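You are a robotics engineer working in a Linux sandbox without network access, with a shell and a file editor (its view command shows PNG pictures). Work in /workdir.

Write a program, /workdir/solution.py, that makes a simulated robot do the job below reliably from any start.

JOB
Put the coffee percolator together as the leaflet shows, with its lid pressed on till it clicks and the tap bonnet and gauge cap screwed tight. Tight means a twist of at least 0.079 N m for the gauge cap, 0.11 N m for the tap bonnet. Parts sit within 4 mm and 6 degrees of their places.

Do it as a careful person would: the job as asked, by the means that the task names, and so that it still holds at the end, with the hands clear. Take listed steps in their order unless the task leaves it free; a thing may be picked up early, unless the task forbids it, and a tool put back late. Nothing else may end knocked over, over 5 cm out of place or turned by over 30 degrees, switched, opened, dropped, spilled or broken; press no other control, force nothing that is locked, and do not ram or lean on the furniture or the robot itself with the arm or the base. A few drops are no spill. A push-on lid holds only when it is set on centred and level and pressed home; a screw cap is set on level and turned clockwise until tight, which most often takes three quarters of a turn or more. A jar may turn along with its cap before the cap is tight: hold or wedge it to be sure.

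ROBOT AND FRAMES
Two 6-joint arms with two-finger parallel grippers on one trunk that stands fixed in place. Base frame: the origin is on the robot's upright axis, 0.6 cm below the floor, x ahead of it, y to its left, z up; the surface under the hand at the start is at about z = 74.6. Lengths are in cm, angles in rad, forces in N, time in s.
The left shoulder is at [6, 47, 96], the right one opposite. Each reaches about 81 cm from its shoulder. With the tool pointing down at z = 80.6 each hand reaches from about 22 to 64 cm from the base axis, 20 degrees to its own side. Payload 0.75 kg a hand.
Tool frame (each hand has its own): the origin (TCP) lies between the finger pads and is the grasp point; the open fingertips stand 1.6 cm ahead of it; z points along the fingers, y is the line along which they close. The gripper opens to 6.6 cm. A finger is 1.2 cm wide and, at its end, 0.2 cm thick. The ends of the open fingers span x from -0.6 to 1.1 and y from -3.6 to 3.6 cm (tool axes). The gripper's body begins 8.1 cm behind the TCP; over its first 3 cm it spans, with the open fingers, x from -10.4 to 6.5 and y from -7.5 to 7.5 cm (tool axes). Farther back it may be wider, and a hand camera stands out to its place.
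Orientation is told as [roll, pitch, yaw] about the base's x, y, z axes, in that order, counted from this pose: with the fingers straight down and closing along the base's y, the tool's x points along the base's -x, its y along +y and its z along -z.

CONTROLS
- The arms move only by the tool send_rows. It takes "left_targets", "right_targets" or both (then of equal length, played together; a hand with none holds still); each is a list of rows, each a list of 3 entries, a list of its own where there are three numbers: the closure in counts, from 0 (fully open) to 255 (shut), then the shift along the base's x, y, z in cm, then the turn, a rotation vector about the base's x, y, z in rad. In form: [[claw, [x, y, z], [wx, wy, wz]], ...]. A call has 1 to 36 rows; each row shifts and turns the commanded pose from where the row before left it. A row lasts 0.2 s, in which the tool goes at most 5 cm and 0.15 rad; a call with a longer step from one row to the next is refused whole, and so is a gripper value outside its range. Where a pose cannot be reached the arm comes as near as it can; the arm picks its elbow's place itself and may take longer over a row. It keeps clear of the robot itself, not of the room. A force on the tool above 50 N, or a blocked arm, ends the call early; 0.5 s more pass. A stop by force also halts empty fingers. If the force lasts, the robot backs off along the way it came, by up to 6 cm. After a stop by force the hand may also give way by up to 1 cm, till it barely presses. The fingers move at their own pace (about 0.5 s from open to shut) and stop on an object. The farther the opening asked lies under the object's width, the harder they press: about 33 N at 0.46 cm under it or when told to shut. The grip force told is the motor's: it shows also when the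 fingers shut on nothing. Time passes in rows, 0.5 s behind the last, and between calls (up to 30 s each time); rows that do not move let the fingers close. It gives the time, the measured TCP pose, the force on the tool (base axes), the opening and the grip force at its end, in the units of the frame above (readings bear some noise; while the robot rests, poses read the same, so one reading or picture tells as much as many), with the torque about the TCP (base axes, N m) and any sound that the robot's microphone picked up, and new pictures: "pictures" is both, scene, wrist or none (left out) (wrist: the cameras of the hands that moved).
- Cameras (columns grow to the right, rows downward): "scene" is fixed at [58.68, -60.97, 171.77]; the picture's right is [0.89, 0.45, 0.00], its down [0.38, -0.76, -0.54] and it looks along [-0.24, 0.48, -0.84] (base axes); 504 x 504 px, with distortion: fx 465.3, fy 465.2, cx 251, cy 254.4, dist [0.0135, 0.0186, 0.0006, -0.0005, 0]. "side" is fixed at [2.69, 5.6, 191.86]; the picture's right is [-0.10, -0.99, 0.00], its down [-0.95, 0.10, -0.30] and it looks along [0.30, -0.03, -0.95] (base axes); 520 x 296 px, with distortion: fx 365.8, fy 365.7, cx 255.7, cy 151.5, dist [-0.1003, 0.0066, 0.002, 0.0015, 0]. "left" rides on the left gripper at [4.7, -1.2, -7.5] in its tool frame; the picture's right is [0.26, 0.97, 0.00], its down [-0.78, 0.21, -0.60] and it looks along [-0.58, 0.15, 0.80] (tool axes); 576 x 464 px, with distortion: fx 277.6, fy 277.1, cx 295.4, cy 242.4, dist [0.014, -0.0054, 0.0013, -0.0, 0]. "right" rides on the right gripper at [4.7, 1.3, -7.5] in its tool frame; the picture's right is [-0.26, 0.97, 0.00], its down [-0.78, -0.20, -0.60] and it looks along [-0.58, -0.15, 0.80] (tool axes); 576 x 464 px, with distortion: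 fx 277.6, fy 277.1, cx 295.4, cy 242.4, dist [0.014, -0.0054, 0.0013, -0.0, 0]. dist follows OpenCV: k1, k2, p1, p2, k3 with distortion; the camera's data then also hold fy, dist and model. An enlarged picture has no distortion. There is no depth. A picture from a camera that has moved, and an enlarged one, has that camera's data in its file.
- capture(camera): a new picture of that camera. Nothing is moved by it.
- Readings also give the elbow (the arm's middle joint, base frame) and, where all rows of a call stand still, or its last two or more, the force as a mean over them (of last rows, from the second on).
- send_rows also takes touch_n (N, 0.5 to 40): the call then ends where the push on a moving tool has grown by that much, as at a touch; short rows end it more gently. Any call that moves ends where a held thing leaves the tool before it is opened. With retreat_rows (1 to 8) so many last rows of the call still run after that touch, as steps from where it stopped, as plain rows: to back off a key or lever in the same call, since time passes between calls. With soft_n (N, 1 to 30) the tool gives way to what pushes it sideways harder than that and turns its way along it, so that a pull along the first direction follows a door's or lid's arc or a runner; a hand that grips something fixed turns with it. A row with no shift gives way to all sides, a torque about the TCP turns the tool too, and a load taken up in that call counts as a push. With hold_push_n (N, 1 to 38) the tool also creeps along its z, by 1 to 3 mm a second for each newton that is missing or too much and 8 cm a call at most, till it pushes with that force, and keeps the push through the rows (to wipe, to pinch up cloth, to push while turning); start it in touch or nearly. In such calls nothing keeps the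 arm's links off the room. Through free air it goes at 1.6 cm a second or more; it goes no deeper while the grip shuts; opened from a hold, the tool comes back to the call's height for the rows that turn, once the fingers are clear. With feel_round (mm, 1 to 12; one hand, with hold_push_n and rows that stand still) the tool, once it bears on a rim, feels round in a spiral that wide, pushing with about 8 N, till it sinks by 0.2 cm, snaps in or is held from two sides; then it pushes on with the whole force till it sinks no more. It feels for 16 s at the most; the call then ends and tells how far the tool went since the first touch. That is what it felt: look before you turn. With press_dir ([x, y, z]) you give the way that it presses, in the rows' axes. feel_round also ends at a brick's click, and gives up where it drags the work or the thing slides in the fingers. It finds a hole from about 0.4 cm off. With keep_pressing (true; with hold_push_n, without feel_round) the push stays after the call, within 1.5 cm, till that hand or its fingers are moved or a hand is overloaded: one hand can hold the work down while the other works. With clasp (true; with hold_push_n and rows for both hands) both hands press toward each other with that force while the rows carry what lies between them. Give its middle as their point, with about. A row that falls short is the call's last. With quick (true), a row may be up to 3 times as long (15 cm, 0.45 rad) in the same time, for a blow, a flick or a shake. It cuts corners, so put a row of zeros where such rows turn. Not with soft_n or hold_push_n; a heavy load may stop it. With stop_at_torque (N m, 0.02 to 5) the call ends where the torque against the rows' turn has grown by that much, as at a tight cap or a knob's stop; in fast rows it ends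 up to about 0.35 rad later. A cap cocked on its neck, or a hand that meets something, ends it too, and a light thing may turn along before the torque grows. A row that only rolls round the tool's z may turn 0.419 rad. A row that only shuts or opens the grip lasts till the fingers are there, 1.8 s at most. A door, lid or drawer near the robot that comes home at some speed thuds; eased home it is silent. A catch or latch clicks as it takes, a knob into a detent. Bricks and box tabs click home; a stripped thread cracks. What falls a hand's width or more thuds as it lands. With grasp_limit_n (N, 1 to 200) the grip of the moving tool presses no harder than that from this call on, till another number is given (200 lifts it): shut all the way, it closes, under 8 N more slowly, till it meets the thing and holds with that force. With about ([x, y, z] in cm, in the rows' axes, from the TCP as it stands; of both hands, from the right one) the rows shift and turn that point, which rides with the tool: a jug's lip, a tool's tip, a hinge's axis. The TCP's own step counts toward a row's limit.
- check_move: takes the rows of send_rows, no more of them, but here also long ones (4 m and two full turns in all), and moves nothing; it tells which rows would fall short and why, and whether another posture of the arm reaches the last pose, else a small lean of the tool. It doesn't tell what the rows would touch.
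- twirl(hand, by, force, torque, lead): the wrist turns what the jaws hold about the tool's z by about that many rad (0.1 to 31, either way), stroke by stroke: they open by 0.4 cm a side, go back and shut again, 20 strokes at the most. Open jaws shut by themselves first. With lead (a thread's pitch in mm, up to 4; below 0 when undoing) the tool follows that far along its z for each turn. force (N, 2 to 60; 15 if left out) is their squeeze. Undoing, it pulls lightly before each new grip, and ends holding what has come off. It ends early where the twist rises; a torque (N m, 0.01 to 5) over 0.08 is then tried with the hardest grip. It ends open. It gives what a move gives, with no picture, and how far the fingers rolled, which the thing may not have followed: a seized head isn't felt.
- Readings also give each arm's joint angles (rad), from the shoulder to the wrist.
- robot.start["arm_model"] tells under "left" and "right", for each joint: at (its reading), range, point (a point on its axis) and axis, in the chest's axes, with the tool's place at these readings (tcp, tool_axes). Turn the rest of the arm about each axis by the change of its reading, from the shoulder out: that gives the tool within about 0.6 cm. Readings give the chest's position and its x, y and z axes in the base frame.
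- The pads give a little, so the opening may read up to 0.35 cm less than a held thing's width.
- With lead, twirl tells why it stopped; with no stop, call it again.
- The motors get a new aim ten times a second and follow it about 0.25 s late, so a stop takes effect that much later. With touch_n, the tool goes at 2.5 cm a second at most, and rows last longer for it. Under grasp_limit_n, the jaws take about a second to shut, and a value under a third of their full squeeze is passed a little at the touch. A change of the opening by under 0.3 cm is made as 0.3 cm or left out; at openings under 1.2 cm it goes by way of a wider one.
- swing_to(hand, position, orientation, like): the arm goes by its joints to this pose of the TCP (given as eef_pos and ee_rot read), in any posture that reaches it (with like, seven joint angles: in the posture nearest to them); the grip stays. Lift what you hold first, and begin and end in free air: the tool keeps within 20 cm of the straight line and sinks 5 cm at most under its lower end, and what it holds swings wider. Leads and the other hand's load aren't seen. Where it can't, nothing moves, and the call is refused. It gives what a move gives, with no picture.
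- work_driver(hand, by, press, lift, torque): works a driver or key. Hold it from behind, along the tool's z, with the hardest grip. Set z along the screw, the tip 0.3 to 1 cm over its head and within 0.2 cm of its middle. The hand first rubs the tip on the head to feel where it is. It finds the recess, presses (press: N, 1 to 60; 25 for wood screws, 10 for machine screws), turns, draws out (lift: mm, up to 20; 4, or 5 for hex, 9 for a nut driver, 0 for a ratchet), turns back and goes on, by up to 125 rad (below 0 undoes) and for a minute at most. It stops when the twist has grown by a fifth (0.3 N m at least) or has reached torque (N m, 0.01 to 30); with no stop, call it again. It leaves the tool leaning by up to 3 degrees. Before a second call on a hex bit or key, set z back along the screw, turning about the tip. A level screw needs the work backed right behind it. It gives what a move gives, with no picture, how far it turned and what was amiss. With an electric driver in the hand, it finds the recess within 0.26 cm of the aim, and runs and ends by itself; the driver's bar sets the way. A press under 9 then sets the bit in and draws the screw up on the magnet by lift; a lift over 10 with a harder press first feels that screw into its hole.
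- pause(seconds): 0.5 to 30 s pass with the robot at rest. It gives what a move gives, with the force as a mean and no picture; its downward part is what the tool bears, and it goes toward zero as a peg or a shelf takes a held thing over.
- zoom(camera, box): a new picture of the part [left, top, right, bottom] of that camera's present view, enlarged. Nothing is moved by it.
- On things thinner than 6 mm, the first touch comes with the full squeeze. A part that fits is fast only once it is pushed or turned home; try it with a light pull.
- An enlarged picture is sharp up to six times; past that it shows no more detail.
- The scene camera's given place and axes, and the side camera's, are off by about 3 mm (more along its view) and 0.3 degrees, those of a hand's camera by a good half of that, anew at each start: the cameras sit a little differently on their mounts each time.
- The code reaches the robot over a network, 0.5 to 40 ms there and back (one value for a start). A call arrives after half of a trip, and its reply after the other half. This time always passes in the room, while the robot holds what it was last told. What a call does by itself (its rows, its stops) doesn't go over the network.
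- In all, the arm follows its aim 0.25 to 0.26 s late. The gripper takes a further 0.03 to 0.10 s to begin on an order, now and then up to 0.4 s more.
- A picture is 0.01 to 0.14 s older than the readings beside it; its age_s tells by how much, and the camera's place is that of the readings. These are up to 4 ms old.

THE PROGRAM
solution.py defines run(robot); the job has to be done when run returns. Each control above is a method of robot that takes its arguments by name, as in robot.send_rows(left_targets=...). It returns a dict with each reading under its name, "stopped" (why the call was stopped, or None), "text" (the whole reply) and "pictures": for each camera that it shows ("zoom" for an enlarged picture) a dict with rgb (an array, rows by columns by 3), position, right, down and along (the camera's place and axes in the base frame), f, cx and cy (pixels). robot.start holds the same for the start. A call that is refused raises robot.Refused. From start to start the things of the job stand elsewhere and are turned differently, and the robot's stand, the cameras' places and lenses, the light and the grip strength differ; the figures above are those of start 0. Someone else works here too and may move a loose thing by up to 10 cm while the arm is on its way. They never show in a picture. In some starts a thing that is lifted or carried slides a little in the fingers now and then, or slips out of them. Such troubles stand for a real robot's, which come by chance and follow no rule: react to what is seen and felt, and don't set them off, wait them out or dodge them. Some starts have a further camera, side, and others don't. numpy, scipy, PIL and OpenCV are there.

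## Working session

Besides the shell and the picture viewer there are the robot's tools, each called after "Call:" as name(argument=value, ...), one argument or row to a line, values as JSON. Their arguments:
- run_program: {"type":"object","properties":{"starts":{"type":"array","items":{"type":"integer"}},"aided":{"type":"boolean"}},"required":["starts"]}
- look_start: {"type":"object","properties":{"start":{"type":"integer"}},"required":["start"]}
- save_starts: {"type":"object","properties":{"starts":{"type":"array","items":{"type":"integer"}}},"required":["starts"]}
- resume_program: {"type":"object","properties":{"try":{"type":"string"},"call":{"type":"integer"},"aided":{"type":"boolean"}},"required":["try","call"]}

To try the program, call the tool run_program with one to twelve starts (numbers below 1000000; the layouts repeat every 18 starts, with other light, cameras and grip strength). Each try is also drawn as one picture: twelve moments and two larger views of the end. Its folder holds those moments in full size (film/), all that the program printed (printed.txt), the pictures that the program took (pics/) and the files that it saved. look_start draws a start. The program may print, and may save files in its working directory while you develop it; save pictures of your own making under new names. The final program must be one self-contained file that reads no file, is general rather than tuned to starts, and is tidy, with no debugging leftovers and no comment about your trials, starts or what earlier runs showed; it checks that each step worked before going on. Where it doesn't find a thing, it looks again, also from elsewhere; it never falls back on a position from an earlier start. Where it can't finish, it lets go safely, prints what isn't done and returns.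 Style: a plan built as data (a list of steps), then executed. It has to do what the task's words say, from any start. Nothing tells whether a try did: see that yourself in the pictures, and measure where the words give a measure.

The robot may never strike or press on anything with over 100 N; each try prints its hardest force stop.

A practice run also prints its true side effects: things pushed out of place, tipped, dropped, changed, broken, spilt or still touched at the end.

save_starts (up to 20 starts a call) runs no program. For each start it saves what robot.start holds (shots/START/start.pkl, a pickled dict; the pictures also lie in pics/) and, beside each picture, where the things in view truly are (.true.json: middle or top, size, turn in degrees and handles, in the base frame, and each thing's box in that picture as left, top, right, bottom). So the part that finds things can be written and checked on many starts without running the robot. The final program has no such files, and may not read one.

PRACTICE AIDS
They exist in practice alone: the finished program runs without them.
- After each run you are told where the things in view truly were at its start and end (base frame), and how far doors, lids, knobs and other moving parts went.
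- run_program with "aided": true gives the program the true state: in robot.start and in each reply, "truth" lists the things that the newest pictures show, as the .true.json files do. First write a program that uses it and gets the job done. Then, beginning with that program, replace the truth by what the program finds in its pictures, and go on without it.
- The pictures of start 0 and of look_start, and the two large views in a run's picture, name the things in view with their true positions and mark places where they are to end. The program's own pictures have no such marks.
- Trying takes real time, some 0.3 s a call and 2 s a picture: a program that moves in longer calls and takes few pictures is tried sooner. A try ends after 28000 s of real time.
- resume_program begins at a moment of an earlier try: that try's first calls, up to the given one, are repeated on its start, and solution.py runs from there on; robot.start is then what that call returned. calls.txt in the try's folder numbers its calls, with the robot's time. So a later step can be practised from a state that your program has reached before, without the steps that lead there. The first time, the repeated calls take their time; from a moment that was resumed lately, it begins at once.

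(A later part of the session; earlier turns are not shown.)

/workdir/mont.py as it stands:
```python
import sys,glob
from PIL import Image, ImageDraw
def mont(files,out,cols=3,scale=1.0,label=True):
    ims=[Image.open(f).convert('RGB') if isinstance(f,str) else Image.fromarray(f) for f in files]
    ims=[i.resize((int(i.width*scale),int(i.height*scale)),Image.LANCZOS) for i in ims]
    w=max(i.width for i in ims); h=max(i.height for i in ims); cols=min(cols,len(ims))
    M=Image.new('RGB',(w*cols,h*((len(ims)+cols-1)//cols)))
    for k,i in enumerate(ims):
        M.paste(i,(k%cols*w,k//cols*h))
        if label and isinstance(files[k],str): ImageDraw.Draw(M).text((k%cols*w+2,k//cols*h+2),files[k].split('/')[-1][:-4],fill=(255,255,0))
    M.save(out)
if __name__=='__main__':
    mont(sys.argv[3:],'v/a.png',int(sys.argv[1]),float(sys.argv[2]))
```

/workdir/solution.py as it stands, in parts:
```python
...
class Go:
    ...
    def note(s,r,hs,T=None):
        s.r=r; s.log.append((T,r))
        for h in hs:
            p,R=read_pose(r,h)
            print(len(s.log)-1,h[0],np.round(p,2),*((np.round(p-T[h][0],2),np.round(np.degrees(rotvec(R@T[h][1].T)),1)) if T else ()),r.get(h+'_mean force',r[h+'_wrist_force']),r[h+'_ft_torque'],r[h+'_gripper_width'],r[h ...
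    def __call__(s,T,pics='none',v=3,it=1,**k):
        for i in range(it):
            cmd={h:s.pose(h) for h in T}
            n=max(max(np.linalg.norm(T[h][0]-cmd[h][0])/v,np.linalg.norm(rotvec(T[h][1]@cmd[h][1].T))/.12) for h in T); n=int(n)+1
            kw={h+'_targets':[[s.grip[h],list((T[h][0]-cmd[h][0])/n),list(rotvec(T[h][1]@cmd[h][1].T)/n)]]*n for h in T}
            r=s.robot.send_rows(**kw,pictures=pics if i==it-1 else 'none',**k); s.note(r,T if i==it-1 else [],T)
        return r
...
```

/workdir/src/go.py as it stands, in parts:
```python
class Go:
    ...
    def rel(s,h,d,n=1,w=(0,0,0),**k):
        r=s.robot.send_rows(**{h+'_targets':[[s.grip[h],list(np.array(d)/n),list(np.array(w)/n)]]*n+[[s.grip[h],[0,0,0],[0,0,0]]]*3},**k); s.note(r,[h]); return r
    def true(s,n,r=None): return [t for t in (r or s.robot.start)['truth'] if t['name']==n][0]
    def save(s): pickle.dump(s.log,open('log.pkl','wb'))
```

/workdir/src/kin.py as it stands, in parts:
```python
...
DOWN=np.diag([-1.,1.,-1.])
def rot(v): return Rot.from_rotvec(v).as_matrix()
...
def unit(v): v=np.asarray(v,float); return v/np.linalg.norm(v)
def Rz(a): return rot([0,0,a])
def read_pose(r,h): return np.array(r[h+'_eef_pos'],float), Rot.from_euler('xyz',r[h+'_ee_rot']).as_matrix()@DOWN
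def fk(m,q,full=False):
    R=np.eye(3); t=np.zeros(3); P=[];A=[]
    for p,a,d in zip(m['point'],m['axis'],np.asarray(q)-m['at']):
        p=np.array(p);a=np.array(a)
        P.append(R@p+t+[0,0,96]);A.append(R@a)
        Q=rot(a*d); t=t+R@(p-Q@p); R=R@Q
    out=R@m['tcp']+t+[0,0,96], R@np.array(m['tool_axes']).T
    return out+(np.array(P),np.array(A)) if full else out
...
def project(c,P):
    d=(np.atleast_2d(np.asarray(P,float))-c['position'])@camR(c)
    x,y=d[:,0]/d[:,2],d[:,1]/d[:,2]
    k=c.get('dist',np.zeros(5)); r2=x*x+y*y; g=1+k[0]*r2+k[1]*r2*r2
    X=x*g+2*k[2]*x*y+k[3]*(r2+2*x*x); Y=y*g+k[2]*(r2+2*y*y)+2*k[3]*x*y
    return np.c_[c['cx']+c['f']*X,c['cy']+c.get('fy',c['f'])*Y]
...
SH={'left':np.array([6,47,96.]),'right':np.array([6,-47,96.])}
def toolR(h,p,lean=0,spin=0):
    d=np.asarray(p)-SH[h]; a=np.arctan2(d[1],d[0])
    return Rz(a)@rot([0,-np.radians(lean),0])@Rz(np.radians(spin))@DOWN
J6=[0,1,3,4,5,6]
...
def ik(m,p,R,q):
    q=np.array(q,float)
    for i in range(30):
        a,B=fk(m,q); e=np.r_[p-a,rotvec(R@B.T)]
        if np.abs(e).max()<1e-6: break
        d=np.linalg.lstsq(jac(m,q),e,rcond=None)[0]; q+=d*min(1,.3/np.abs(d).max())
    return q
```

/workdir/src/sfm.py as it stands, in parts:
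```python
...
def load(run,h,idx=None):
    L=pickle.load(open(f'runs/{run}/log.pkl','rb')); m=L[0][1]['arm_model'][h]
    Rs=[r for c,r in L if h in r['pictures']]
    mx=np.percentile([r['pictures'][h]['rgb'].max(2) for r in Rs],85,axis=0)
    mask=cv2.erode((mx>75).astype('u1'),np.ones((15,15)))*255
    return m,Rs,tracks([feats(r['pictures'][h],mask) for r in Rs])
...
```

Call:
run_program(
  starts=[0],
  aided=true,
)

```text
start 0: the program ran to its end; ended at 37 s after 20 calls; force stops 1, the hardest at 52 N; side effects: none; picture: runs/006_start0/film.png
truly, at the start (base frame, cm): percolator pot middle [49.8, -0.7, 84.6], turned -96.0 degrees; pump stem middle [35.6, 30.5, 81.4], turned -108.0 degrees; stem spring middle [29.3, 10.7, 75.7], turned 29.0 degrees; coffee basket middle [44.0, 19.8, 76.9], turned -177.0 degrees; water spreader middle [46.3, 34.0, 75.3], turned 74.0 degrees; gauge tube middle [48.0, -38.4, 80.3], turned -93.0 degrees; tap seal middle [38.3, -42.0, 75.7], turned 46.0 degrees; percolator lid middle [43.1, -22.9, 76.9], turned 88.0 degrees; gauge cap middle [43.0, -47.7, 75.7], turned 136.0 degrees; tap bonnet middle [33.1, -36.0, 76.4], turned -12.0 degrees; tube holder middle [48.0, -38.4, 76.1], turned -93.0 degrees; leaflet middle [62.1, -37.5, 87.9], turned 88.0 degrees; leaflet middle [65.6, 36.4, 87.9], turned -92.0 degrees
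truly, at the end (base frame, cm): percolator pot middle [51.5, -0.7, 84.6], turned -96.0 degrees; pump stem middle [35.6, 30.5, 81.4], turned -108.0 degrees; stem spring middle [29.3, 10.7, 75.7], turned 29.0 degrees; coffee basket middle [44.0, 19.8, 76.9], turned -177.0 degrees; water spreader middle [46.3, 34.0, 75.3], turned 74.0 degrees; gauge tube middle [48.0, -38.4, 80.3], turned -93.0 degrees; tap seal middle [38.3, -42.0, 75.7], turned 46.0 degrees; percolator lid middle [43.1, -22.9, 76.9], turned 88.0 degrees; gauge cap middle [43.0, -47.7, 75.7], turned 136.0 degrees; tap bonnet middle [33.1, -36.0, 76.4], turned -12.0 degrees; tube holder middle [48.0, -38.4, 76.1], turned -93.0 degrees; leaflet middle [65.6, 36.4, 87.9], turned -92.0 degrees; leaflet middle [62.1, -37.5, 87.9], turned 88.0 degrees
1 r [ 28.17 -44.68 105.28] [0.17 0.32 0.28] [ 0.3 -0.4  0. ] [1.8, 0.7, 0.7] [0.04, -0.06, -0.02] 6.59 0.1 
1 l [ 30.07   8.28 100.07] [0.07 0.28 0.07] [0.2 0.  0.1] [-1.0, 3.1, -0.2] [0.0, 0.06, -0.01] 6.59 0.1 
2 l [31.84  1.4  97.33] [ 0.24  0.19 -0.27] [0.6 2.  0.6] [-0.8, 3.9, -1.0] [0.05, 0.02, 0.02] 6.59 0.1 
4 l [37.14  0.31 87.28] [-0.43 -0.28 -0.32] [-0.1  0.  -1. ] [-4.9, 5.1, 1.4] [-0.08, -0.24, 0.04] 6.55 0.0 
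7 l [38.43 -0.66 86.46] [ 0.86 -1.25  3.86] [-3.3 -3.2  0.3] [-2.0, 3.1, -0.6] [-0.01, -0.05, 0.0] 6.59 0.0 stopped in row 2 (left hand): the force on the tool passed its limit at 52 N (the readings are from after the stop); the commanded pose is now the measured one stops so far: 1, the hardest at 52 N stopped in row 2 (left hand): the force on the tool passed its limit at 52 N (the readings are from after the stop); the commanded pose is now the measured one
8 l [38.53 -0.81 86.49] [-0.62, 0.8, 0.05] [0.0, -0.04, 0.02] 0.0 25.8  stops so far: 1, the hardest at 52 N
9 l [36.74 -0.32 85.42] [3.31, -4.48, -0.9] [0.0, 0.03, 0.0] 0.0 25.7  stops so far: 1, the hardest at 52 N
10 l [34.81 -0.19 85.6 ] [2.83, -4.25, -0.62] [-0.02, 0.05, -0.04] 0.0 25.6  stops so far: 1, the hardest at 52 N
11 l [3.277e+01 4.000e-02 8.571e+01] [2.53, -3.87, -1.04] [0.01, 0.03, -0.02] 0.0 25.9  stops so far: 1, the hardest at 52 N
12 l [30.75  0.3  85.75] [1.96, -3.96, -0.68] [-0.01, 0.06, -0.01] 0.0 25.7  stops so far: 1, the hardest at 52 N
13 l [30.7   2.4  85.96] [1.77, -3.62, -0.54] [0.06, 0.02, 0.04] 0.0 26.0  stops so far: 1, the hardest at 52 N
14 l [31.51  4.68 86.08] [1.79, -2.87, -0.52] [0.02, 0.03, 0.03] 0.0 26.1  stops so far: 1, the hardest at 52 N
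15 l [32.6   6.95 86.12] [2.08, -3.25, -0.34] [0.04, 0.01, 0.04] 0.0 25.4  stops so far: 1, the hardest at 52 N
16 l [33.79  9.1  86.15] [1.77, -2.91, -0.76] [0.01, 0.04, -0.01] 0.0 25.7  stops so far: 1, the hardest at 52 N
17 l [35.39 10.93 86.23] [2.04, -2.74, -0.78] [0.05, -0.01, -0.03] 0.0 26.0  stops so far: 1, the hardest at 52 N
18 l [37.24 12.6  86.3 ] [2.06, -2.61, -0.52] [0.02, 0.01, 0.02] 0.0 26.0  stops so far: 1, the hardest at 52 N
19 l [37.22 12.64 86.35] [2.02, -2.72, -0.35] [0.03, 0.01, 0.04] 6.59 0.0  stops so far: 1, the hardest at 52 N
20 l [37.05 12.78 90.83] [-0.02, 0.03, -1.23] [-0.03, -0.06, 0.02] 6.59 0.1  stops so far: 1, the hardest at 52 N
```

```bash
cd /workdir; ls runs/006_start0/pics/*.png | tr '\n' ' '; python3 mont.py 3 1 runs/006_start0/pics/00[4]_{scene,left}.png runs/006_start0/pics/007_scene.png
```

```text
runs/006_start0/pics/000_left.png runs/006_start0/pics/000_right.png runs/006_start0/pics/000_scene.png runs/006_start0/pics/000_side.png runs/006_start0/pics/005_left.png runs/006_start0/pics/005_scene.png runs/006_start0/pics/008_left.png runs/006_start0/pics/008_scene.png runs/006_start0/pics/009_left.png runs/006_start0/pics/009_scene.png runs/006_start0/pics/024_left.png runs/006_start0/pics/024_scene.png Traceback (most recent call last):
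  File "/workdir/mont.py", line 13, in <module>
    mont(sys.argv[3:],'v/a.png',int(sys.argv[1]),float(sys.argv[2]))
    ~~~~^^^^^^^^^^^^^^^^^^^^^^^^^^^^^^^^^^^^^^^^^^^^^^^^^^^^^^^^^^^^
  File "/workdir/mont.py", line 4, in mont
    ims=[Image.open(f).convert('RGB') if isinstance(f,str) else Image.fromarray(f) for f in files]
         ~~~~~~~~~~^^^
    fp = builtins.open(filename, "rb")
FileNotFoundError: [Errno 2] No such file or directory: 'runs/006_start0/pics/00[4]_scene.png'
```

```bash
cd /workdir; python3 mont.py 3 .9 runs/006_start0/pics/005_{scene,left}.png runs/006_start0/pics/008_scene.png
```

```text
(no output)
```

View /workdir/v/a.png

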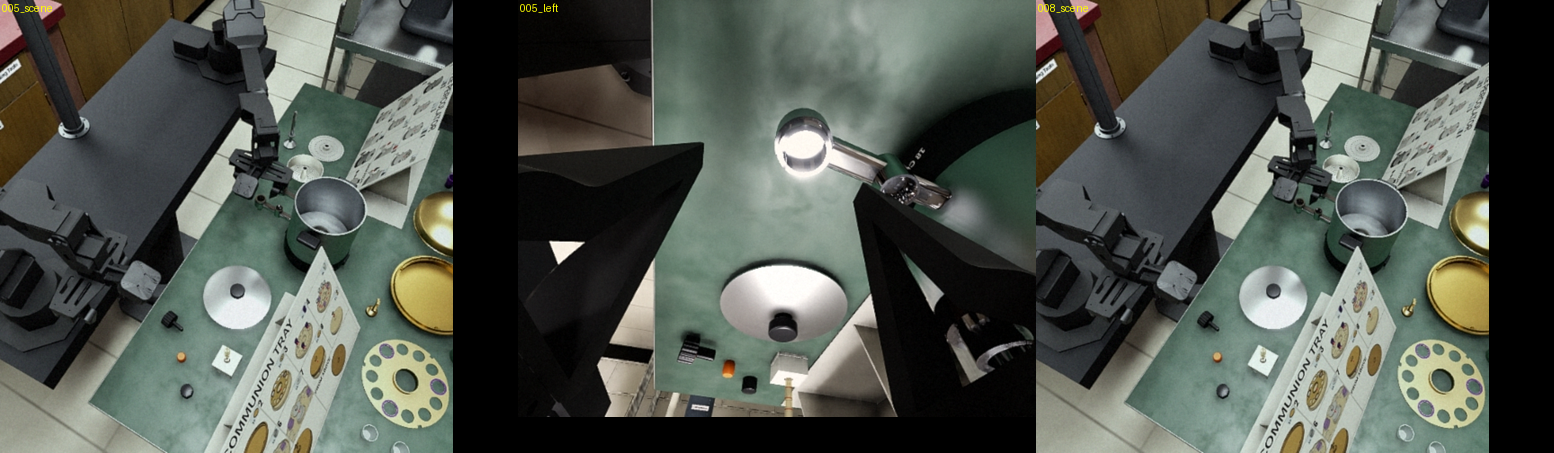

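```bash
cd /workdir; cat >> src/go.py <<'E'
    def zoom(s,cam,p,half):
        C=s.robot.start['pictures'][cam]; H,W=C['rgb'].shape[:2]
        q=project(C,p)[0]; k=max(W/12,half*C['f']/np.linalg.norm(p-C['position'])*W/H)
        r=s.robot.zoom(camera=cam,box=[int(q[0]-k),int(q[1]-k*H/W),int(q[0]+k),int(q[1]+k*H/W)]); s.log.append(({},{**s.r,**r})); return r
E
cat > src/e3.py <<'E'
def run(robot):
    go=Go(robot)
    pot=go.true('percolator pot')
    a=np.radians(pot['yaw']-90); u=np.array([np.cos(a),np.sin(a),0]); c=np.array(pot['centre']); c[2]=pot['foot_top_z'][0]
    tap=c+12.3*u+[0,0,8]
    p=np.array([42,-25,112.]); v=unit(robot.start['pictures']['scene']['position']-p)
    z=unit([1,.6,0]); z=unit(z-v*(v@z))
    R=np.array([np.cross(v,z),v,z]).T
    go({'right':(p,toolR('right',p,60)),'left':(np.array([28,12,100.]),DOWN)})
    go({'right':(p,R)}); go.zoom('scene',p-z*8,13)
    go({'right':(p,np.array([-v,np.cross(z,-v),z]).T)}); go.zoom('scene',p-z*8,13)
    go.grip['right']=255; go.rel('right',[0,0,0],pictures='wrist'); go.zoom('scene',p-z*8,13)
    for g in (220,200,180,150,100,50):
        go.grip['right']=g; go.rel('right',[0,0,0])
    R=rot([0,-.4,0])@DOWN
    go({'right':(np.array([28,-45,105.]),DOWN),'left':(tap+u*4+[0,0,7],R)}); go({'left':(tap,R)},v=1,it=2)
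    go.grip['left']=255; go.rel('left',[0,0,0],pictures='both')
    for k in range(1,5): go.rel('left',u*2,4)
    for k in range(1,7): go.rel('left',(Rz(-k*.13)-Rz(-(k-1)*.13))@u*19,5,w=[0,0,-.13])
    go.grip['left']=0; go.rel('left',[0,0,0]); go.rel('left',[-2,2,5],3,pictures='both')
    go.save()
E
cat src/kin.py src/go.py src/e3.py > solution.py
```

```text
(no output)
```

Call:
run_program(
  starts=[0],
  aided=true,
)

```text
start 0: the program ran to its end; ended at 51 s after 29 calls; force stops 0; side effects: none; picture: runs/007_start0/film.png
truly, at the start (base frame, cm): percolator pot middle [49.8, -0.7, 84.6], turned -96.0 degrees; pump stem middle [35.6, 30.5, 81.4], turned -108.0 degrees; stem spring middle [29.3, 10.7, 75.7], turned 29.0 degrees; coffee basket middle [44.0, 19.8, 76.9], turned -177.0 degrees; water spreader middle [46.3, 34.0, 75.3], turned 74.0 degrees; gauge tube middle [48.0, -38.4, 80.3], turned -93.0 degrees; tap seal middle [38.3, -42.0, 75.7], turned 46.0 degrees; percolator lid middle [43.1, -22.9, 76.9], turned 88.0 degrees; gauge cap middle [43.0, -47.7, 75.7], turned 136.0 degrees; tap bonnet middle [33.1, -36.0, 76.4], turned -12.0 degrees; tube holder middle [48.0, -38.4, 76.1], turned -93.0 degrees; leaflet middle [62.1, -37.5, 87.9], turned 88.0 degrees; leaflet middle [65.6, 36.4, 87.9], turned -92.0 degrees
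truly, at the end (base frame, cm): percolator pot middle [43.4, 4.3, 84.6], turned -143.0 degrees; pump stem middle [35.6, 30.5, 81.4], turned -108.0 degrees; stem spring middle [29.3, 10.7, 75.7], turned 29.0 degrees; coffee basket middle [44.0, 19.8, 76.9], turned -177.0 degrees; water spreader middle [46.3, 34.0, 75.3], turned 74.0 degrees; gauge tube middle [48.0, -38.4, 80.3], turned -93.0 degrees; tap seal middle [38.3, -42.0, 75.7], turned 46.0 degrees; percolator lid middle [43.1, -22.9, 76.9], turned 88.0 degrees; gauge cap middle [43.0, -47.7, 75.7], turned 136.0 degrees; tap bonnet middle [33.1, -36.0, 76.4], turned -12.0 degrees; tube holder middle [48.0, -38.4, 76.1], turned -93.0 degrees; leaflet middle [65.6, 36.4, 87.9], turned -92.0 degrees; leaflet middle [62.1, -37.5, 87.9], turned 88.0 degrees
, 0.0] 6.59 0.1 
1 l [28.42 12.06 99.75] [ 0.42  0.06 -0.25] [0.4 0.2 0.1] [2.6, -2.5, 1.4] [0.04, 0.03, -0.01] 6.59 0.1 
2 r [ 42.19 -25.65 112.48] [ 0.19 -0.65  0.48] [-13.1  -3.1   2. ] [0.3, -0.4, 0.4] [-0.03, 0.02, -0.01] 6.59 0.1  right hand out of reach, approached as far as the arm can: row 18 (row 18: joint 4 at its end (1 is at the shoulder); short by 0.2 cm and 0.122 rad)
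4 r [ 42.14 -25.44 112.42] [ 0.14 -0.44  0.42] [51.6 34.   3.6] [-0.2, 0.3, 1.1] [0.02, 0.08, -0.01] 6.59 0.1  right hand out of reach, approached as far as the arm can: row 3 (row 3: joint 4 at its end (1 is at the shoulder); short by 0.3 cm and 0.052 rad)
6 r [ 42.25 -25.61 112.31] [0.18, 0.03, 0.75] [0.05, -0.02, 0.01] 0.0 25.9 
8 r [ 42.15 -25.41 112.37] [0.03, 0.24, 1.05] [-0.08, 0.03, 0.01] 1.01 0.1 
9 r [ 42.11 -25.35 112.32] [-0.07, 0.79, 0.95] [0.04, -0.04, -0.02] 1.4 0.0 
10 r [ 42.15 -25.37 112.22] [0.03, 0.25, 0.72] [-0.03, 0.01, -0.01] 1.91 0.0 
11 r [ 42.25 -25.59 112.27] [0.12, -0.05, 1.02] [0.01, 0.08, 0.01] 2.7 0.2 
12 r [ 42.14 -25.41 112.29] [-0.15, -0.05, 0.83] [-0.02, 0.03, -0.01] 4.0 0.0 
13 r [ 42.15 -25.42 112.29] [0.25, 0.47, 0.85] [0.01, -0.03, 0.01] 5.29 0.1 
14 r [ 27.98 -45.1  105.12] [-0.02 -0.1   0.12] [ 1.3  0.4 -0.8] [-0.7, 0.0, -0.8] [0.0, -0.02, -0.02] 5.29 0.0 
14 l [32.98  1.69 89.84] [-0.61  0.69  0.24] [ 0.1 -0.  -0.8] [-1.7, 2.8, 0.0] [0.04, 0.07, 0.01] 6.59 0.0 
16 l [37.63  0.43 82.61] [ 0.06 -0.16  0.01] [-0.1 -0.2 -0. ] [-1.8, 2.9, 0.1] [-0.04, 0.04, 0.01] 6.59 0.1 
17 l [37.7   0.38 82.65] [-2.38, 2.74, 0.82] [-0.08, 0.02, 0.06] 2.95 33.2 
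18 l [36.98  0.75 82.62] [4.95, -4.87, 2.99] [0.01, 0.2, -0.17] 2.95 32.7 
19 l [35.41  1.19 82.63] [5.23, -3.43, 2.18] [-0.05, -0.06, -0.04] 2.95 32.6 
20 l [33.57  1.47 82.64] [4.81, -2.91, 1.5] [-0.16, -0.05, 0.08] 2.95 33.4 
21 l [31.6   1.66 82.63] [4.66, -2.44, 2.1] [-0.1, -0.05, 0.1] 2.95 33.1 
22 l [30.66  3.5  82.62] [2.53, -3.42, 2.51] [0.41, 0.0, 0.03] 2.95 32.9 
23 l [30.7   5.5  82.62] [0.35, -3.52, 2.03] [0.4, 0.11, 0.02] 2.95 33.6 
24 l [31.53  7.56 82.65] [0.08, -3.88, 1.43] [0.26, 0.1, -0.04] 2.95 32.7 
25 l [32.81  9.71 82.72] [-0.12, -3.47, -0.07] [0.2, -0.11, -0.1] 2.95 32.7 
26 l [34.37 11.6  82.67] [-1.4, -2.43, 2.7] [0.53, -0.23, 0.01] 2.95 33.2 
27 l [36.26 13.31 82.69] [-1.42, -1.06, 0.57] [0.35, -0.43, -0.11] 2.95 32.6 
28 l [36.57 13.62 82.68] [-0.04, -0.85, -0.52] [0.0, -0.02, -0.02] 6.59 0.2 
29 l [34.74 15.56 87.61] [1.61, -1.43, -0.76] [-0.01, -0.02, -0.02] 6.59 0.1
```

```bash
cd /workdir; python3 - <<'E'
import sys; sys.path.insert(0,'src')
from kin import *
from mont import mont
L=pickle.load(open('runs/007_start0/log.pkl','rb'))
m=L[0][1]['arm_model']['right']; I=[]
for k,r in enumerate([r for c,r in L if 'zoom' in r['pictures']]):
    q=ik(m,*read_pose(r,'right'),r['right_joint angles']); q[J6]+=np.radians([0,-.66,-.71,-4.42,.07,-3.02])
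    p,R=fk(m,q); c=r['pictures']['zoom']; ax=0 if k==0 else 1
    a,z=np.meshgrid(np.arange(-12,12,.05),np.arange(-22,4,.05))
    uv=project(c,p+a.reshape(-1,1)*R[:,ax]+z.reshape(-1,1)*R[:,2]).reshape(a.shape+(2,)).astype('f4')
    im=cv2.remap((255*(c['rgb']/255)**.6).astype('u1'),uv,None,cv2.INTER_LINEAR)
    im[::40,::4]=(255,255,0); im[::4,::40]=(255,255,0); im[440]=im[:,240]=(255,0,0); I.append(im)
mont(I,'v/a.png',3)
E
```

```text
(no output)
```

View /workdir/v/a.png

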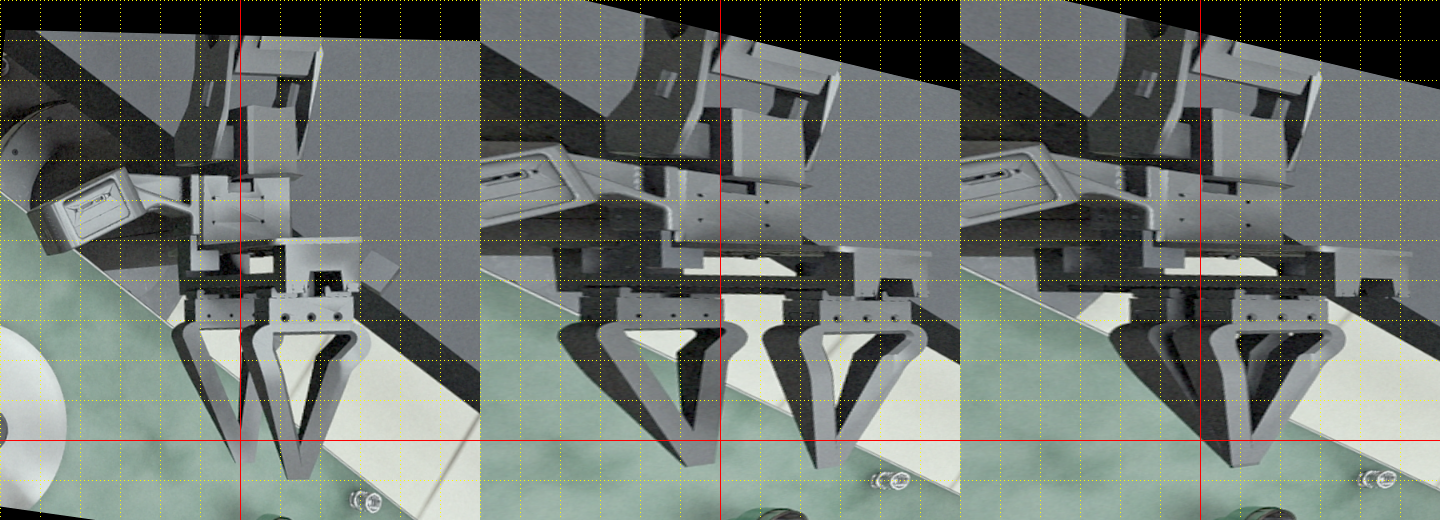

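```bash
cd /workdir; python3 - <<'E'
import sys; sys.path.insert(0,'src')
from kin import *
from mont import mont
np.set_printoptions(linewidth=200,suppress=True,precision=2)
I=[]
for s in range(18):
    S=pickle.load(open(f'shots/{s}/start.pkl','rb')); o=[]
    for h in SH:
        m=S['arm_model'][h]; P=np.array(m['point']); c=S['pictures'][h]; p,R=read_pose(S,h)
        if s<2: print(P[1],np.linalg.norm(P[3]-P[1]).round(3),np.linalg.norm(P[5]-P[3]).round(3),np.array(m['tool_axes'])@(m['tcp']-P[5]), np.arccos(unit(P[3]-P[1])[2])-m['at'][1],np.arccos(unit(P[5]-P[3])[2])-m['at'][1]-m['at'][3])
        o+=[p.round()]
    print(s,*o,S['chest position'][2],c['f'],c['rgb'].shape[:2],R.T@(c['position']-p),R.T@c['along'])
    if s in(4,8,12,15,16): I.append(c['rgb'])
L=pickle.load(open('runs/007_start0/log.pkl','rb'))
mont([L[6][1]['pictures']['right']['rgb']]+I,'v/a.png',3,.7)
E
```

```text
[ 6. 47.  0.] 30.586 30.001 [ 0.    0.01 19.98] 0.19599064701338448 -3.656300266663415e-05
[  6. -47.   0.] 30.587 29.998 [ 0.01  0.   19.98] 0.19589593452280468 -4.371714471007593e-05
0 [ 33.  12. 100.] [ 38. -30. 103.] 96.0 277.6 (464, 576) [ 4.6   1.25 -7.52] [-0.58 -0.15  0.8 ]
[ 6. 47.  0.] 30.589 30.005 [ 0.01  0.   19.97] 0.19583893771076916 0.00020834833560168242
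[  6. -47.   0.] 30.584 29.998 [ 0.01  0.   19.97] 0.19613100640337672 -0.00013555172206114463
1 [34. 11. 99.] [ 38. -18.  99.] 96.01 277.6 (464, 576) [ 4.63  1.28 -7.58] [-0.58 -0.15  0.8 ]
2 [33. 11. 99.] [ 38. -18.  99.] 96.0 277.6 (464, 576) [ 4.66  1.27 -7.54] [-0.58 -0.15  0.8 ]
3 [ 34.   9. 102.] [ 32. -16. 104.] 96.0 277.6 (464, 576) [ 4.65  1.25 -7.59] [-0.58 -0.15  0.8 ]
4 [ 36.  21. 102.] [34. -9. 99.] 96.01 277.6 (464, 576) [ 4.62  1.24 -7.54] [-0.58 -0.15  0.8 ]
5 [ 28.   8. 106.] [ 32. -16. 106.] 96.02 277.6 (464, 576) [ 4.63  1.24 -7.59] [-0.58 -0.15  0.8 ]
6 [ 28.   7. 104.] [ 43. -35. 102.] 96.01 277.6 (464, 576) [ 4.66  1.25 -7.56] [-0.58 -0.15  0.8 ]
7 [34. 10. 98.] [ 31. -17. 108.] 96.0 277.6 (464, 576) [ 4.66  1.22 -7.54] [-0.58 -0.15  0.8 ]
8 [ 35.   6. 100.] [ 32. -27. 109.] 95.99 277.6 (464, 576) [ 4.62  1.21 -7.58] [-0.58 -0.15  0.8 ]
9 [ 40.  24. 103.] [35. -6. 99.] 95.98 277.6 (464, 576) [ 4.63  1.24 -7.57] [-0.58 -0.15  0.8 ]
10 [ 33.  14. 105.] [ 31. -18. 107.] 95.99 277.6 (464, 576) [ 4.65  1.24 -7.57] [-0.58 -0.15  0.8 ]
11 [ 38.  18. 100.] [ 27. -11. 107.] 96.0 277.6 (464, 576) [ 4.63  1.26 -7.55] [-0.58 -0.15  0.8 ]
12 [ 40.  34. 102.] [ 34.  -8. 102.] 95.99 277.6 (464, 576) [ 4.62  1.25 -7.57] [-0.58 -0.15  0.8 ]
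13 [ 34.   9. 103.] [ 31. -16. 105.] 95.99 277.6 (464, 576) [ 4.6   1.25 -7.56] [-0.57 -0.15  0.8 ]
14 [ 31.  18. 109.] [ 33. -13. 104.] 95.99 277.6 (464, 576) [ 4.63  1.24 -7.57] [-0.58 -0.15  0.8 ]
15 [ 37.  20. 100.] [ 28.  -6. 107.] 95.99 277.6 (464, 576) [ 4.62  1.24 -7.58] [-0.58 -0.15  0.8 ]
16 [ 35.   6. 102.] [ 34. -25. 110.] 96.01 277.6 (464, 576) [ 4.64  1.24 -7.56] [-0.58 -0.15  0.8 ]
17 [ 43.  32. 106.] [35. -4. 99.] 96.01 277.6 (464, 576) [ 4.62  1.23 -7.56] [-0.58 -0.15  0.8 ]
```

View /workdir/v/a.png

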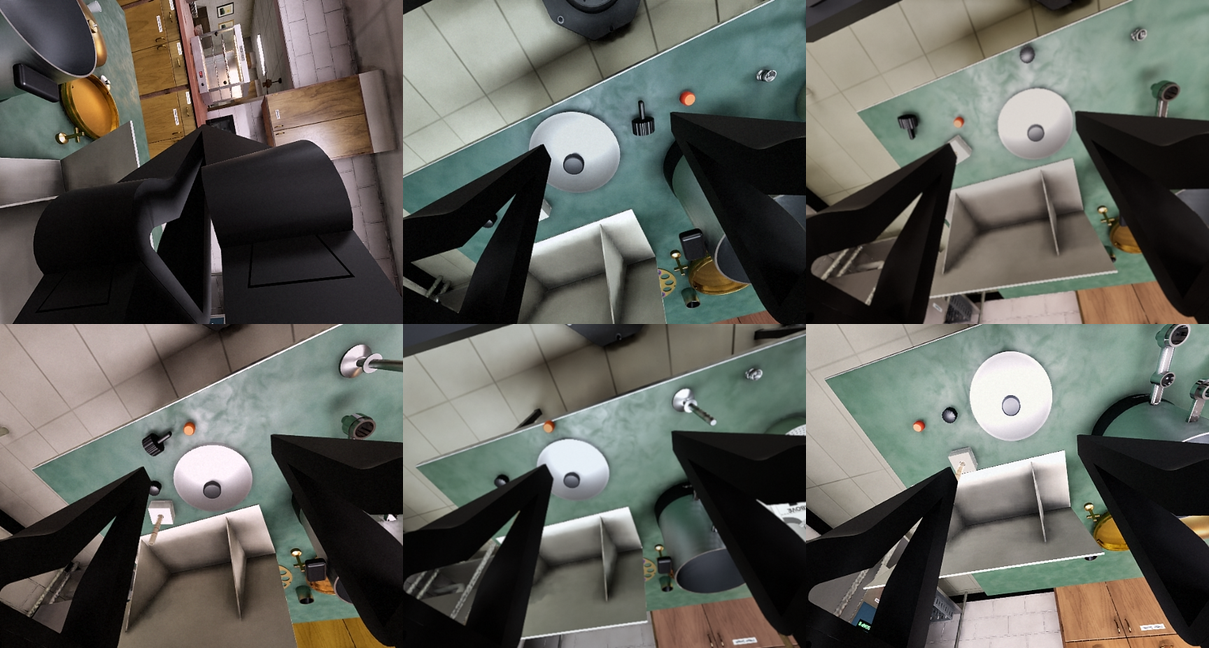

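```bash
cd /workdir; mkdir -p parts exp; cat > parts/a_geometry.py <<'E'
"""Puts the coffee percolator together in the order of its leaflet.

Lengths are in cm, angles in rad, forces in N.  A pose is a 4 x 4 matrix in the base frame.
"""
import math
from dataclasses import dataclass, field

import cv2
import numpy as np
from scipy import ndimage
from scipy.spatial.transform import Rotation


class Trouble(Exception):
    """An attempt has not worked; the message tells what was seen or felt."""


# --------------------------------------------------------------------------- geometry

X, Y, Z = np.eye(3)
DEG = math.pi / 180
FINGERS_DOWN = np.diag([-1.0, 1.0, -1.0])


def norm(v):
    return np.linalg.norm(v, axis=-1)


def unit(v):
    v = np.asarray(v, float)
    return v / np.maximum(norm(v), 1e-12)[..., None]


def rot(vector):
    return Rotation.from_rotvec(vector).as_matrix()


def rotvec(matrix):
    return Rotation.from_matrix(matrix).as_rotvec()


def about(axis, angle):
    """Rotation matrices by the given angles about one unit axis."""
    k, angle = hat(axis), np.asarray(angle, float)[..., None, None]
    return np.eye(3) + np.sin(angle) * k + (1 - np.cos(angle)) * (k @ k)


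def hat(v):
    m = np.zeros(v.shape[:-1] + (3, 3))
    m[..., 2, 1], m[..., 0, 2], m[..., 1, 0] = v[..., 0], v[..., 1], v[..., 2]
    return m - np.swapaxes(m, -1, -2)


def turn_onto(a, b):
    """The smallest rotation that takes the unit vector a to b."""
    cross = np.cross(a, b)
    return rot(unit(cross) * math.atan2(norm(cross), a @ b))


def angle_between(a, b):
    return np.arccos(np.clip(np.sum(a * b, axis=-1), -1, 1))


def heading(angle):
    return np.stack([np.cos(angle), np.sin(angle), np.zeros_like(angle)], -1)


def bearing(v):
    return np.arctan2(v[..., 1], v[..., 0])


def wrap(angle):
    return (angle + math.pi) % math.tau - math.pi


def frame(place=(0, 0, 0), axes=np.eye(3)):
    place = np.asarray(place, float)
    pose = np.zeros(np.broadcast_shapes(place.shape[:-1], axes.shape[:-2]) + (4, 4))
    pose[..., :3, :3], pose[..., :3, 3], pose[..., 3, 3] = axes, place, 1
    return pose


def inverse(pose):
    back = np.swapaxes(pose[..., :3, :3], -1, -2)
    return frame(-(back @ pose[..., :3, 3:])[..., 0], back)


def carry(pose, points):
    """Points (n x 3) given in the frame of a pose, or of many poses, in the outer frame."""
    return points @ np.swapaxes(pose[..., :3, :3], -1, -2) + pose[..., None, :3, 3]


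def shifted(pose, by):
    return frame(by) @ pose


def between(start, end, shares):
    """Poses on the straight way from one pose to another."""
    shares = np.asarray(shares, float)[:, None]
    turn = rotvec(end[:3, :3] @ start[:3, :3].T)
    return frame(start[:3, 3] + shares * (end[:3, 3] - start[:3, 3]), rot(shares * turn) @ start[:3, :3])
E
cat > parts/b_arm.py <<'E'


# --------------------------------------------------------------------------- arms

SIDES = ("left", "right")
OPEN = 6.59
JOINT_LOW = np.array([-2.0, -1.5, 0.5, -2.6, 0.2, -2.95])
JOINT_HIGH = np.array([2.0, 1.17, 2.75, 2.6, 2.1, 2.95])
DEAD_BAND = np.array([0.0055, 0.011, 0.011, 0.002, 0.003, 0.002])
MAX_ROWS = 36


class Arm:
    """Kinematics of one arm.  Its true joint angles are the motors' plus calibrated offsets."""

    def __init__(self, side, start):
        model = start["arm_model"][side]
        points = np.array(model["point"])
        self.side = side
        self.shoulder = points[1] + np.round(start["chest position"], 1)
        self.upper, self.fore = norm(points[3] - points[1]), norm(points[5] - points[3])
        self.hand = norm(model["tcp"] - points[5])
        self.crank = angle_between(unit(points[3] - points[1]), unit(points[5] - points[3]))
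        self.crank = model["at"][3] - self.crank
        self.offsets = np.zeros(6)
        self.slack = np.zeros(6)
        self.claw = 0
        self.read(start)
        self.mount = inverse(self.forward(self.motors)) @ camera_pose(start["pictures"][side])

    def read(self, reply):
        value = lambda name: reply[f"{self.side}_{name}"]
        axes = Rotation.from_euler("xyz", value("ee_rot")).as_matrix() @ FINGERS_DOWN
        self.motors = self.solve(frame(value("eef_pos"), axes))
        self.force = np.array(reply.get(f"{self.side}_mean force", value("wrist_force")))
        self.torque = np.array(value("ft_torque"))
        self.opening, self.squeeze = value("gripper_width"), value("finger_force")

    @property
    def joints(self):
        return self.motors + self.offsets

    @property
    def pose(self):
        return self.forward(self.joints)

    def elbow(self, q):
        lean = q[..., 1, None] + self.crank
        return self.shoulder + self.upper * (heading(q[..., 0]) * np.sin(lean) + Z * np.cos(lean))

    def forward(self, q):
        fore = about(Z, q[..., 0]) @ about(Y, q[..., 1] + q[..., 2])
        axes = fore @ about(Z, q[..., 3]) @ about(Y, q[..., 4]) @ about(Z, q[..., 5])
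        return frame(self.elbow(q) + self.fore * fore[..., 2] + self.hand * axes[..., 2], axes)

    def solve(self, pose):
        wrist = pose[..., :3, 3] - self.hand * pose[..., :3, 2] - self.shoulder
        a, b = self.upper, self.fore
        bend = np.arccos(np.clip((norm(wrist) ** 2 - a * a - b * b) / (2 * a * b), -1, 1))
        lean = np.arctan2(norm(wrist[..., :2]), wrist[..., 2]) - np.arctan2(b * np.sin(bend), a + b * np.cos(bend))
        m = about(Y, -lean - bend) @ about(Z, -bearing(wrist)) @ pose[..., :3, :3]
        return np.stack([bearing(wrist), lean - self.crank, bend + self.crank,
                         np.arctan2(m[..., 1, 2], m[..., 0, 2]), np.arccos(np.clip(m[..., 2, 2], -1, 1)),
                         np.arctan2(m[..., 2, 1], -m[..., 2, 0])], -1)

    def margin(self, q):
        """How far true joint angles keep inside the joints' working ranges."""
        motors = q - self.offsets
        return np.minimum(motors - JOINT_LOW, JOINT_HIGH - motors).min(-1)

    def set_opening(self, opening):
        self.claw = int(round(255 * (1 - np.clip(opening / OPEN, 0, 1))))

    def rows(self, path):
        """Rows that lead through true joint angles, and the motors' aim at their end.

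        The aim runs ahead of each joint by the dead band of its friction.
        """
        aims, last, slack = [self.motors + self.slack], self.joints, self.slack
        for q in path:
            step = q - last
            lead = np.sign(step) * np.maximum(0.8 * DEAD_BAND, np.sign(step) * slack)
            slack = slack + (lead - slack) * np.clip(np.abs(step) / 0.002 - 0.25, 0, 1)
            aims.append(q - self.offsets + slack)
            last = q
        poses = self.forward(np.array(aims))
        shifts = np.diff(poses[:, :3, 3], axis=0)
        turns = rotvec(poses[1:, :3, :3] @ np.swapaxes(poses[:-1, :3, :3], 1, 2))
        return [[self.claw, s.tolist(), t.tolist()] for s, t in zip(shifts, turns)], aims[-1]

    def count_rows(self, start, end, pace):
        poses = self.forward(np.linspace(start, end, 9))
        shift = norm(np.diff(poses[:, :3, 3], axis=0)).max()
        turn = norm(rotvec(poses[1:, :3, :3] @ np.swapaxes(poses[:-1, :3, :3], 1, 2))).max()
        return 1 + int(max(8 * shift / pace, 8 * turn / 0.1, np.abs(end - start).max() / 0.14))


def camera_pose(picture):
    axes = np.array([picture["right"], picture["down"], picture["along"]]).T
    return frame(picture["position"], Rotation.from_matrix(axes).as_matrix())


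class Body:
    """Both arms, moved by way of the robot's controls."""

    def __init__(self, robot):
        self.robot = robot
        self.arms = [Arm(side, robot.start) for side in SIDES]
        self.reply = robot.start

    def call(self, control, **arguments):
        self.reply = getattr(self.robot, control)(**arguments)
        for arm in self.arms:
            arm.read(self.reply)
        return self.reply

    def play(self, paths, rest=0, **options):
        """Moves arms through equally long lists of true joint angles, one row for each."""
        length = len(next(iter(paths.values())))
        for first in range(0, length, MAX_ROWS - rest):
            aims = {}
            for arm, path in paths.items():
                rows, aims[arm] = arm.rows(path[first:first + MAX_ROWS - rest])
                options[f"{arm.side}_targets"] = rows + [[arm.claw, [0, 0, 0], [0, 0, 0]]] * rest
            reply = self.call("send_rows", **options)
            for arm, aim in aims.items():
                arm.slack = np.clip(aim - arm.motors, -DEAD_BAND, DEAD_BAND) * (not reply["stopped"])
            if reply["stopped"]:
                break
        return self.reply

    def glide(self, arm, goal, pace=1.5, **options):
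        """Moves the tool along a straight line."""
        start = arm.pose
        turn = norm(rotvec(goal[:3, :3] @ start[:3, :3].T))
        count = 1 + int(max(norm(goal[:3, 3] - start[:3, 3]) / pace, turn / 0.09))
        return self.play({arm: arm.solve(between(start, goal, np.arange(1, count + 1) / count))}, **options)

    def swing(self, goals, pace=3.0, **options):
        """Moves one arm or both straight through joint space."""
        count = max(arm.count_rows(arm.joints, q, pace) for arm, q in goals.items())
        return self.play({arm: np.linspace(arm.joints, q, count + 1)[1:] for arm, q in goals.items()}, **options)

    def grip(self, arm, opening, **options):
        arm.set_opening(opening)
        return self.play({arm: [arm.joints]}, rest=2, **options)
E
cat > exp/dev.py <<'E'


import pickle, time, os
np.set_printoptions(linewidth=200, suppress=True, precision=2)
class Logged:
    def __init__(s, robot):
        s._r = robot; s.start = robot.start; s.Refused = robot.Refused; s.log = [('start', {}, robot.start)]; s.base = 0
    def __getattr__(s, name):
        def f(**k):
            r = getattr(s._r, name)(**k); s.log.append((name, k, r))
            t = [l for l in r['text'].split('\n') if not l.startswith(('left_', 'right_', 'chest', 'time', 'stops so')) and 'allow a turn' not in l and 'of its own' not in l and l.strip()]
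            if t and name not in ('capture', 'zoom'): print('   #%d' % s.n, name, ' / '.join(t)[:260])
            return r
        return f
    @property
    def n(s): return s.base + len(s.log) - 1
    def save(s): pickle.dump(s.log, open('log.pkl', 'wb'))
def tool_at(arm, p, lean=0, spin=0, az=0):
    return frame(p, about(Z, bearing(np.array(p) - arm.shoulder) + az * DEG) @ about(Y, -lean * DEG) @ about(Z, spin * DEG) @ FINGERS_DOWN)
def zoom_on(robot, cam, p, half):
    C = robot.start['pictures'][cam]; H, W = C['rgb'].shape[:2]
    d = carry(inverse(camera_pose(C)), np.array([p]))[0]; q = d[:2] / d[2] * C['f'] + [C['cx'], C['cy']]
    k = max(W / 12, half * C['f'] / d[2] * W / H)
    return robot.zoom(camera=cam, box=[int(q[0] - k), int(q[1] - k * H / W), int(q[0] + k), int(q[1] + k * H / W)])
E
cat > exp/e4.py <<'E'
def run(robot):
    robot=Logged(robot); B=Body(robot); L,R=B.arms
    print(L.motors,robot.start['left_joint angles'],R.motors,L.crank)
    R.offsets=np.radians([0,-.66,-.71,-4.42,.07,-3.02])
    p=np.array([46,-22,108.]); v=unit(robot.start['pictures']['scene']['position']-p)
    z=unit([1,.9,0]); z=unit(z-v*(v@z)); print(z)
    z=unit([1,.45,-.1]); z=unit(z-v*(v@z)); print(z)
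    p=np.array([50,-36,110.]); v=unit(robot.start['pictures']['scene']['position']-p); z=unit([1,-.7,0]); z=unit(z-v*(v@z)); 
    A=np.array([np.cross(v,z),v,z]).T
    Ts=sorted([frame(p,A@about(Z,k*np.pi/2)) for k in range(4)],key=lambda T:R.solve(T)[5])
    B.swing({R:R.solve(tool_at(R,[35,-40,112],20)),L:L.solve(tool_at(L,[30,30,103]))})
    for T in Ts:
        q=R.solve(T); print(q,R.margin(q))
        if R.margin(q)>-.05: B.swing({R:q}); zoom_on(robot,'scene',p-z*9,14)
    B.swing({R:R.solve(tool_at(R,[36,-24,100],-10))})
    for w in (6.59,3.6,2,1,0): B.grip(R,w,pictures='wrist')
    rng=np.random.default_rng(0)
    for p,lean in (((30,20,96),0),((42,10,102),20)):
        T0=tool_at(L,p,lean); B.swing({L:L.solve(T0)})
        for mode in (0,1):
            for k in range(5):
                T=shifted(T0,rng.normal(size=3)*.4); E=[]
                for i in range(7):
                    e=T[:3,3]-L.pose[:3,3]; E.append(norm(e[:2])*10)
                    if norm(e[:2])<.03 and abs(e[2])<.15: break
                    if mode==1 and norm(e[:2])<.25 and abs(e[2])<.15:
                        P=L.pose; w=P[:3,3]-P[:3,2]*L.hand; e[2]=-(e[:2]@P[:2,2])/P[2,2]; zz=unit(P[:3,3]+e-w)
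                        B.glide(L,frame(w+zz*L.hand,turn_onto(P[:3,2],zz)@P[:3,:3]))
                    else: B.glide(L,T)
                print(mode,np.round(E,1),round(e[2]*10,1))
        for st in (.3,1.):
            E=[]
            for i in range(3): B.glide(L,T0)
            for k in range(1,int(3/st)+1):
                T=shifted(T0,-Z*k*st); B.glide(L,T,pace=.3); E.append((L.pose[:3,3]-T[:3,3])*10)
            print(np.round(E,1).T)
    robot.save()
E
cat parts/[ab]_*.py exp/dev.py exp/e4.py > solution.py
```

```text
(no output)
```

Call:
run_program(
  starts=[0],
  aided=true,
)

```text
start 0: the program ran to its end; ended at 153 s after 162 calls; force stops 0; side effects: none; picture: runs/008_start0/film.png
truly, at the start (base frame, cm): percolator pot middle [49.8, -0.7, 84.6], turned -96.0 degrees; pump stem middle [35.6, 30.5, 81.4], turned -108.0 degrees; stem spring middle [29.3, 10.7, 75.7], turned 29.0 degrees; coffee basket middle [44.0, 19.8, 76.9], turned -177.0 degrees; water spreader middle [46.3, 34.0, 75.3], turned 74.0 degrees; gauge tube middle [48.0, -38.4, 80.3], turned -93.0 degrees; tap seal middle [38.3, -42.0, 75.7], turned 46.0 degrees; percolator lid middle [43.1, -22.9, 76.9], turned 88.0 degrees; gauge cap middle [43.0, -47.7, 75.7], turned 136.0 degrees; tap bonnet middle [33.1, -36.0, 76.4], turned -12.0 degrees; tube holder middle [48.0, -38.4, 76.1], turned -93.0 degrees; leaflet middle [62.1, -37.5, 87.9], turned 88.0 degrees; leaflet middle [65.6, 36.4, 87.9], turned -92.0 degrees
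truly, at the end (base frame, cm): percolator pot middle [49.8, -0.7, 84.6], turned -96.0 degrees; pump stem middle [35.6, 30.5, 81.4], turned -108.0 degrees; stem spring middle [29.3, 10.7, 75.7], turned 29.0 degrees; coffee basket middle [44.0, 19.8, 76.9], turned -177.0 degrees; water spreader middle [46.3, 34.0, 75.3], turned 74.0 degrees; gauge tube middle [48.0, -38.4, 80.3], turned -93.0 degrees; tap seal middle [38.3, -42.0, 75.7], turned 46.0 degrees; percolator lid middle [43.1, -22.9, 76.9], turned 88.0 degrees; gauge cap middle [43.0, -47.7, 75.7], turned 136.0 degrees; tap bonnet middle [33.1, -36.0, 76.4], turned -12.0 degrees; tube holder middle [48.0, -38.4, 76.1], turned -93.0 degrees; leaflet middle [62.1, -37.5, 87.9], turned 88.0 degrees; leaflet middle [65.6, 36.4, 87.9], turned -92.0 degrees; brass cross middle [73.7, -11.8, 77.7], turned 88.0 degrees
[-0.91  0.33  1.33  0.    1.5  -0.91] [0.913, 0.332, 0.0, 1.328, 0.0, 1.504, 0.909] [0.5  0.02 1.64 0.   1.5  0.5 ] 0.19602717322629304
[0.8  0.57 0.19]
[0.94 0.34 0.02]
[ 0.64  0.    1.9  -1.38  1.1  -2.66] 0.34158872618125313
[ 0.64  0.    1.9  -1.38  1.1  -1.09] 0.8383853990303711
[ 0.64  0.    1.9  -1.38  1.1   0.48] 0.8383853990303711
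[ 0.64  0.    1.9  -1.38  1.1   2.05] 0.8383853990303711
0 [4.2 1.1 0.4 0.9 1.5 0.7 0.7] 2.0
0 [3.3 1.5 0.1] -0.4
0 [7.7 1.5 0.7 1.  0.5 0.9 0.4] 0.3
0 [11.8  0.8  0.7  2.3  1.4  1.1  1.9] 0.6
0 [4.  1.  0.2] 0.4
1 [6.6 2.2 1.4 0.7 0.9 0.3] -1.1
1 [7.6 1.5 0.3] -0.7
1 [7.6 2.6 0.7 0.7 0.8 0.9 0.1] 0.9
1 [3.6 1.5 1.4 1.2 0.9 0.8 0.2] -0.7
1 [7.8 1.7 0.3 0.4 0.4 0.5 1.7] -0.0
[[ 0.3 -0.4 -0.1 -1.3 -0.3  0.6 -0.1  1.3  0.6 -0.5]
 [-0.6  0.2 -0.2 -1.  -1.1 -0.3 -0.4  1.   1.1 -0.1]
 [-0.8  0.3 -0.3 -1.8 -0.1 -0.5 -0.3 -0.4 -0.5 -1.8]]
[[-0.1  0.6  0.6]
 [ 1.2  0.5  0.5]
 [ 0.8  0.1 -0.4]]
0 [2.7 1.6 0.5 0.7 0.3] -0.7
0 [6.7 0.6 0.7 0.7 1.  1.  0.9] 0.7
0 [5.6 1.4 1.2 1.2 0.8 0.8 0.8] -0.2
0 [9.  1.4 1.  0.9 0.9 1.  1. ] 1.2
0 [9.6 2.  0.3] -1.0
1 [6.9 0.8 0.8 0.7 1.6 0.1] -0.7
1 [8.5 0.5 1.6 0.8 1.3 1.2 1. ] -0.3
1 [12.3  0.5  1.1  0.5  1.1  1.2  0.1] -0.3
1 [1.7 1.4 1.4 1.4 0.6 1.  1. ] 0.3
1 [9.5 0.7 1.5 0.2] 0.2
[[-0.3  0.1 -0.3 -0.2 -1.2 -1.   1.  -0.7  0.8 -0. ]
 [ 0.   0.7  1.5  0.1  0.7  0.5  1.1  0.6  0.8  1.2]
 [-1.1 -0.6 -2.4  1.  -2.  -0.1  0.2 -4.2 -0.8 -2.1]]
[[-0.1 -0.8 -0.8]
 [ 0.1  0.1  0.1]
 [ 1.7  2.5  0.3]]
```

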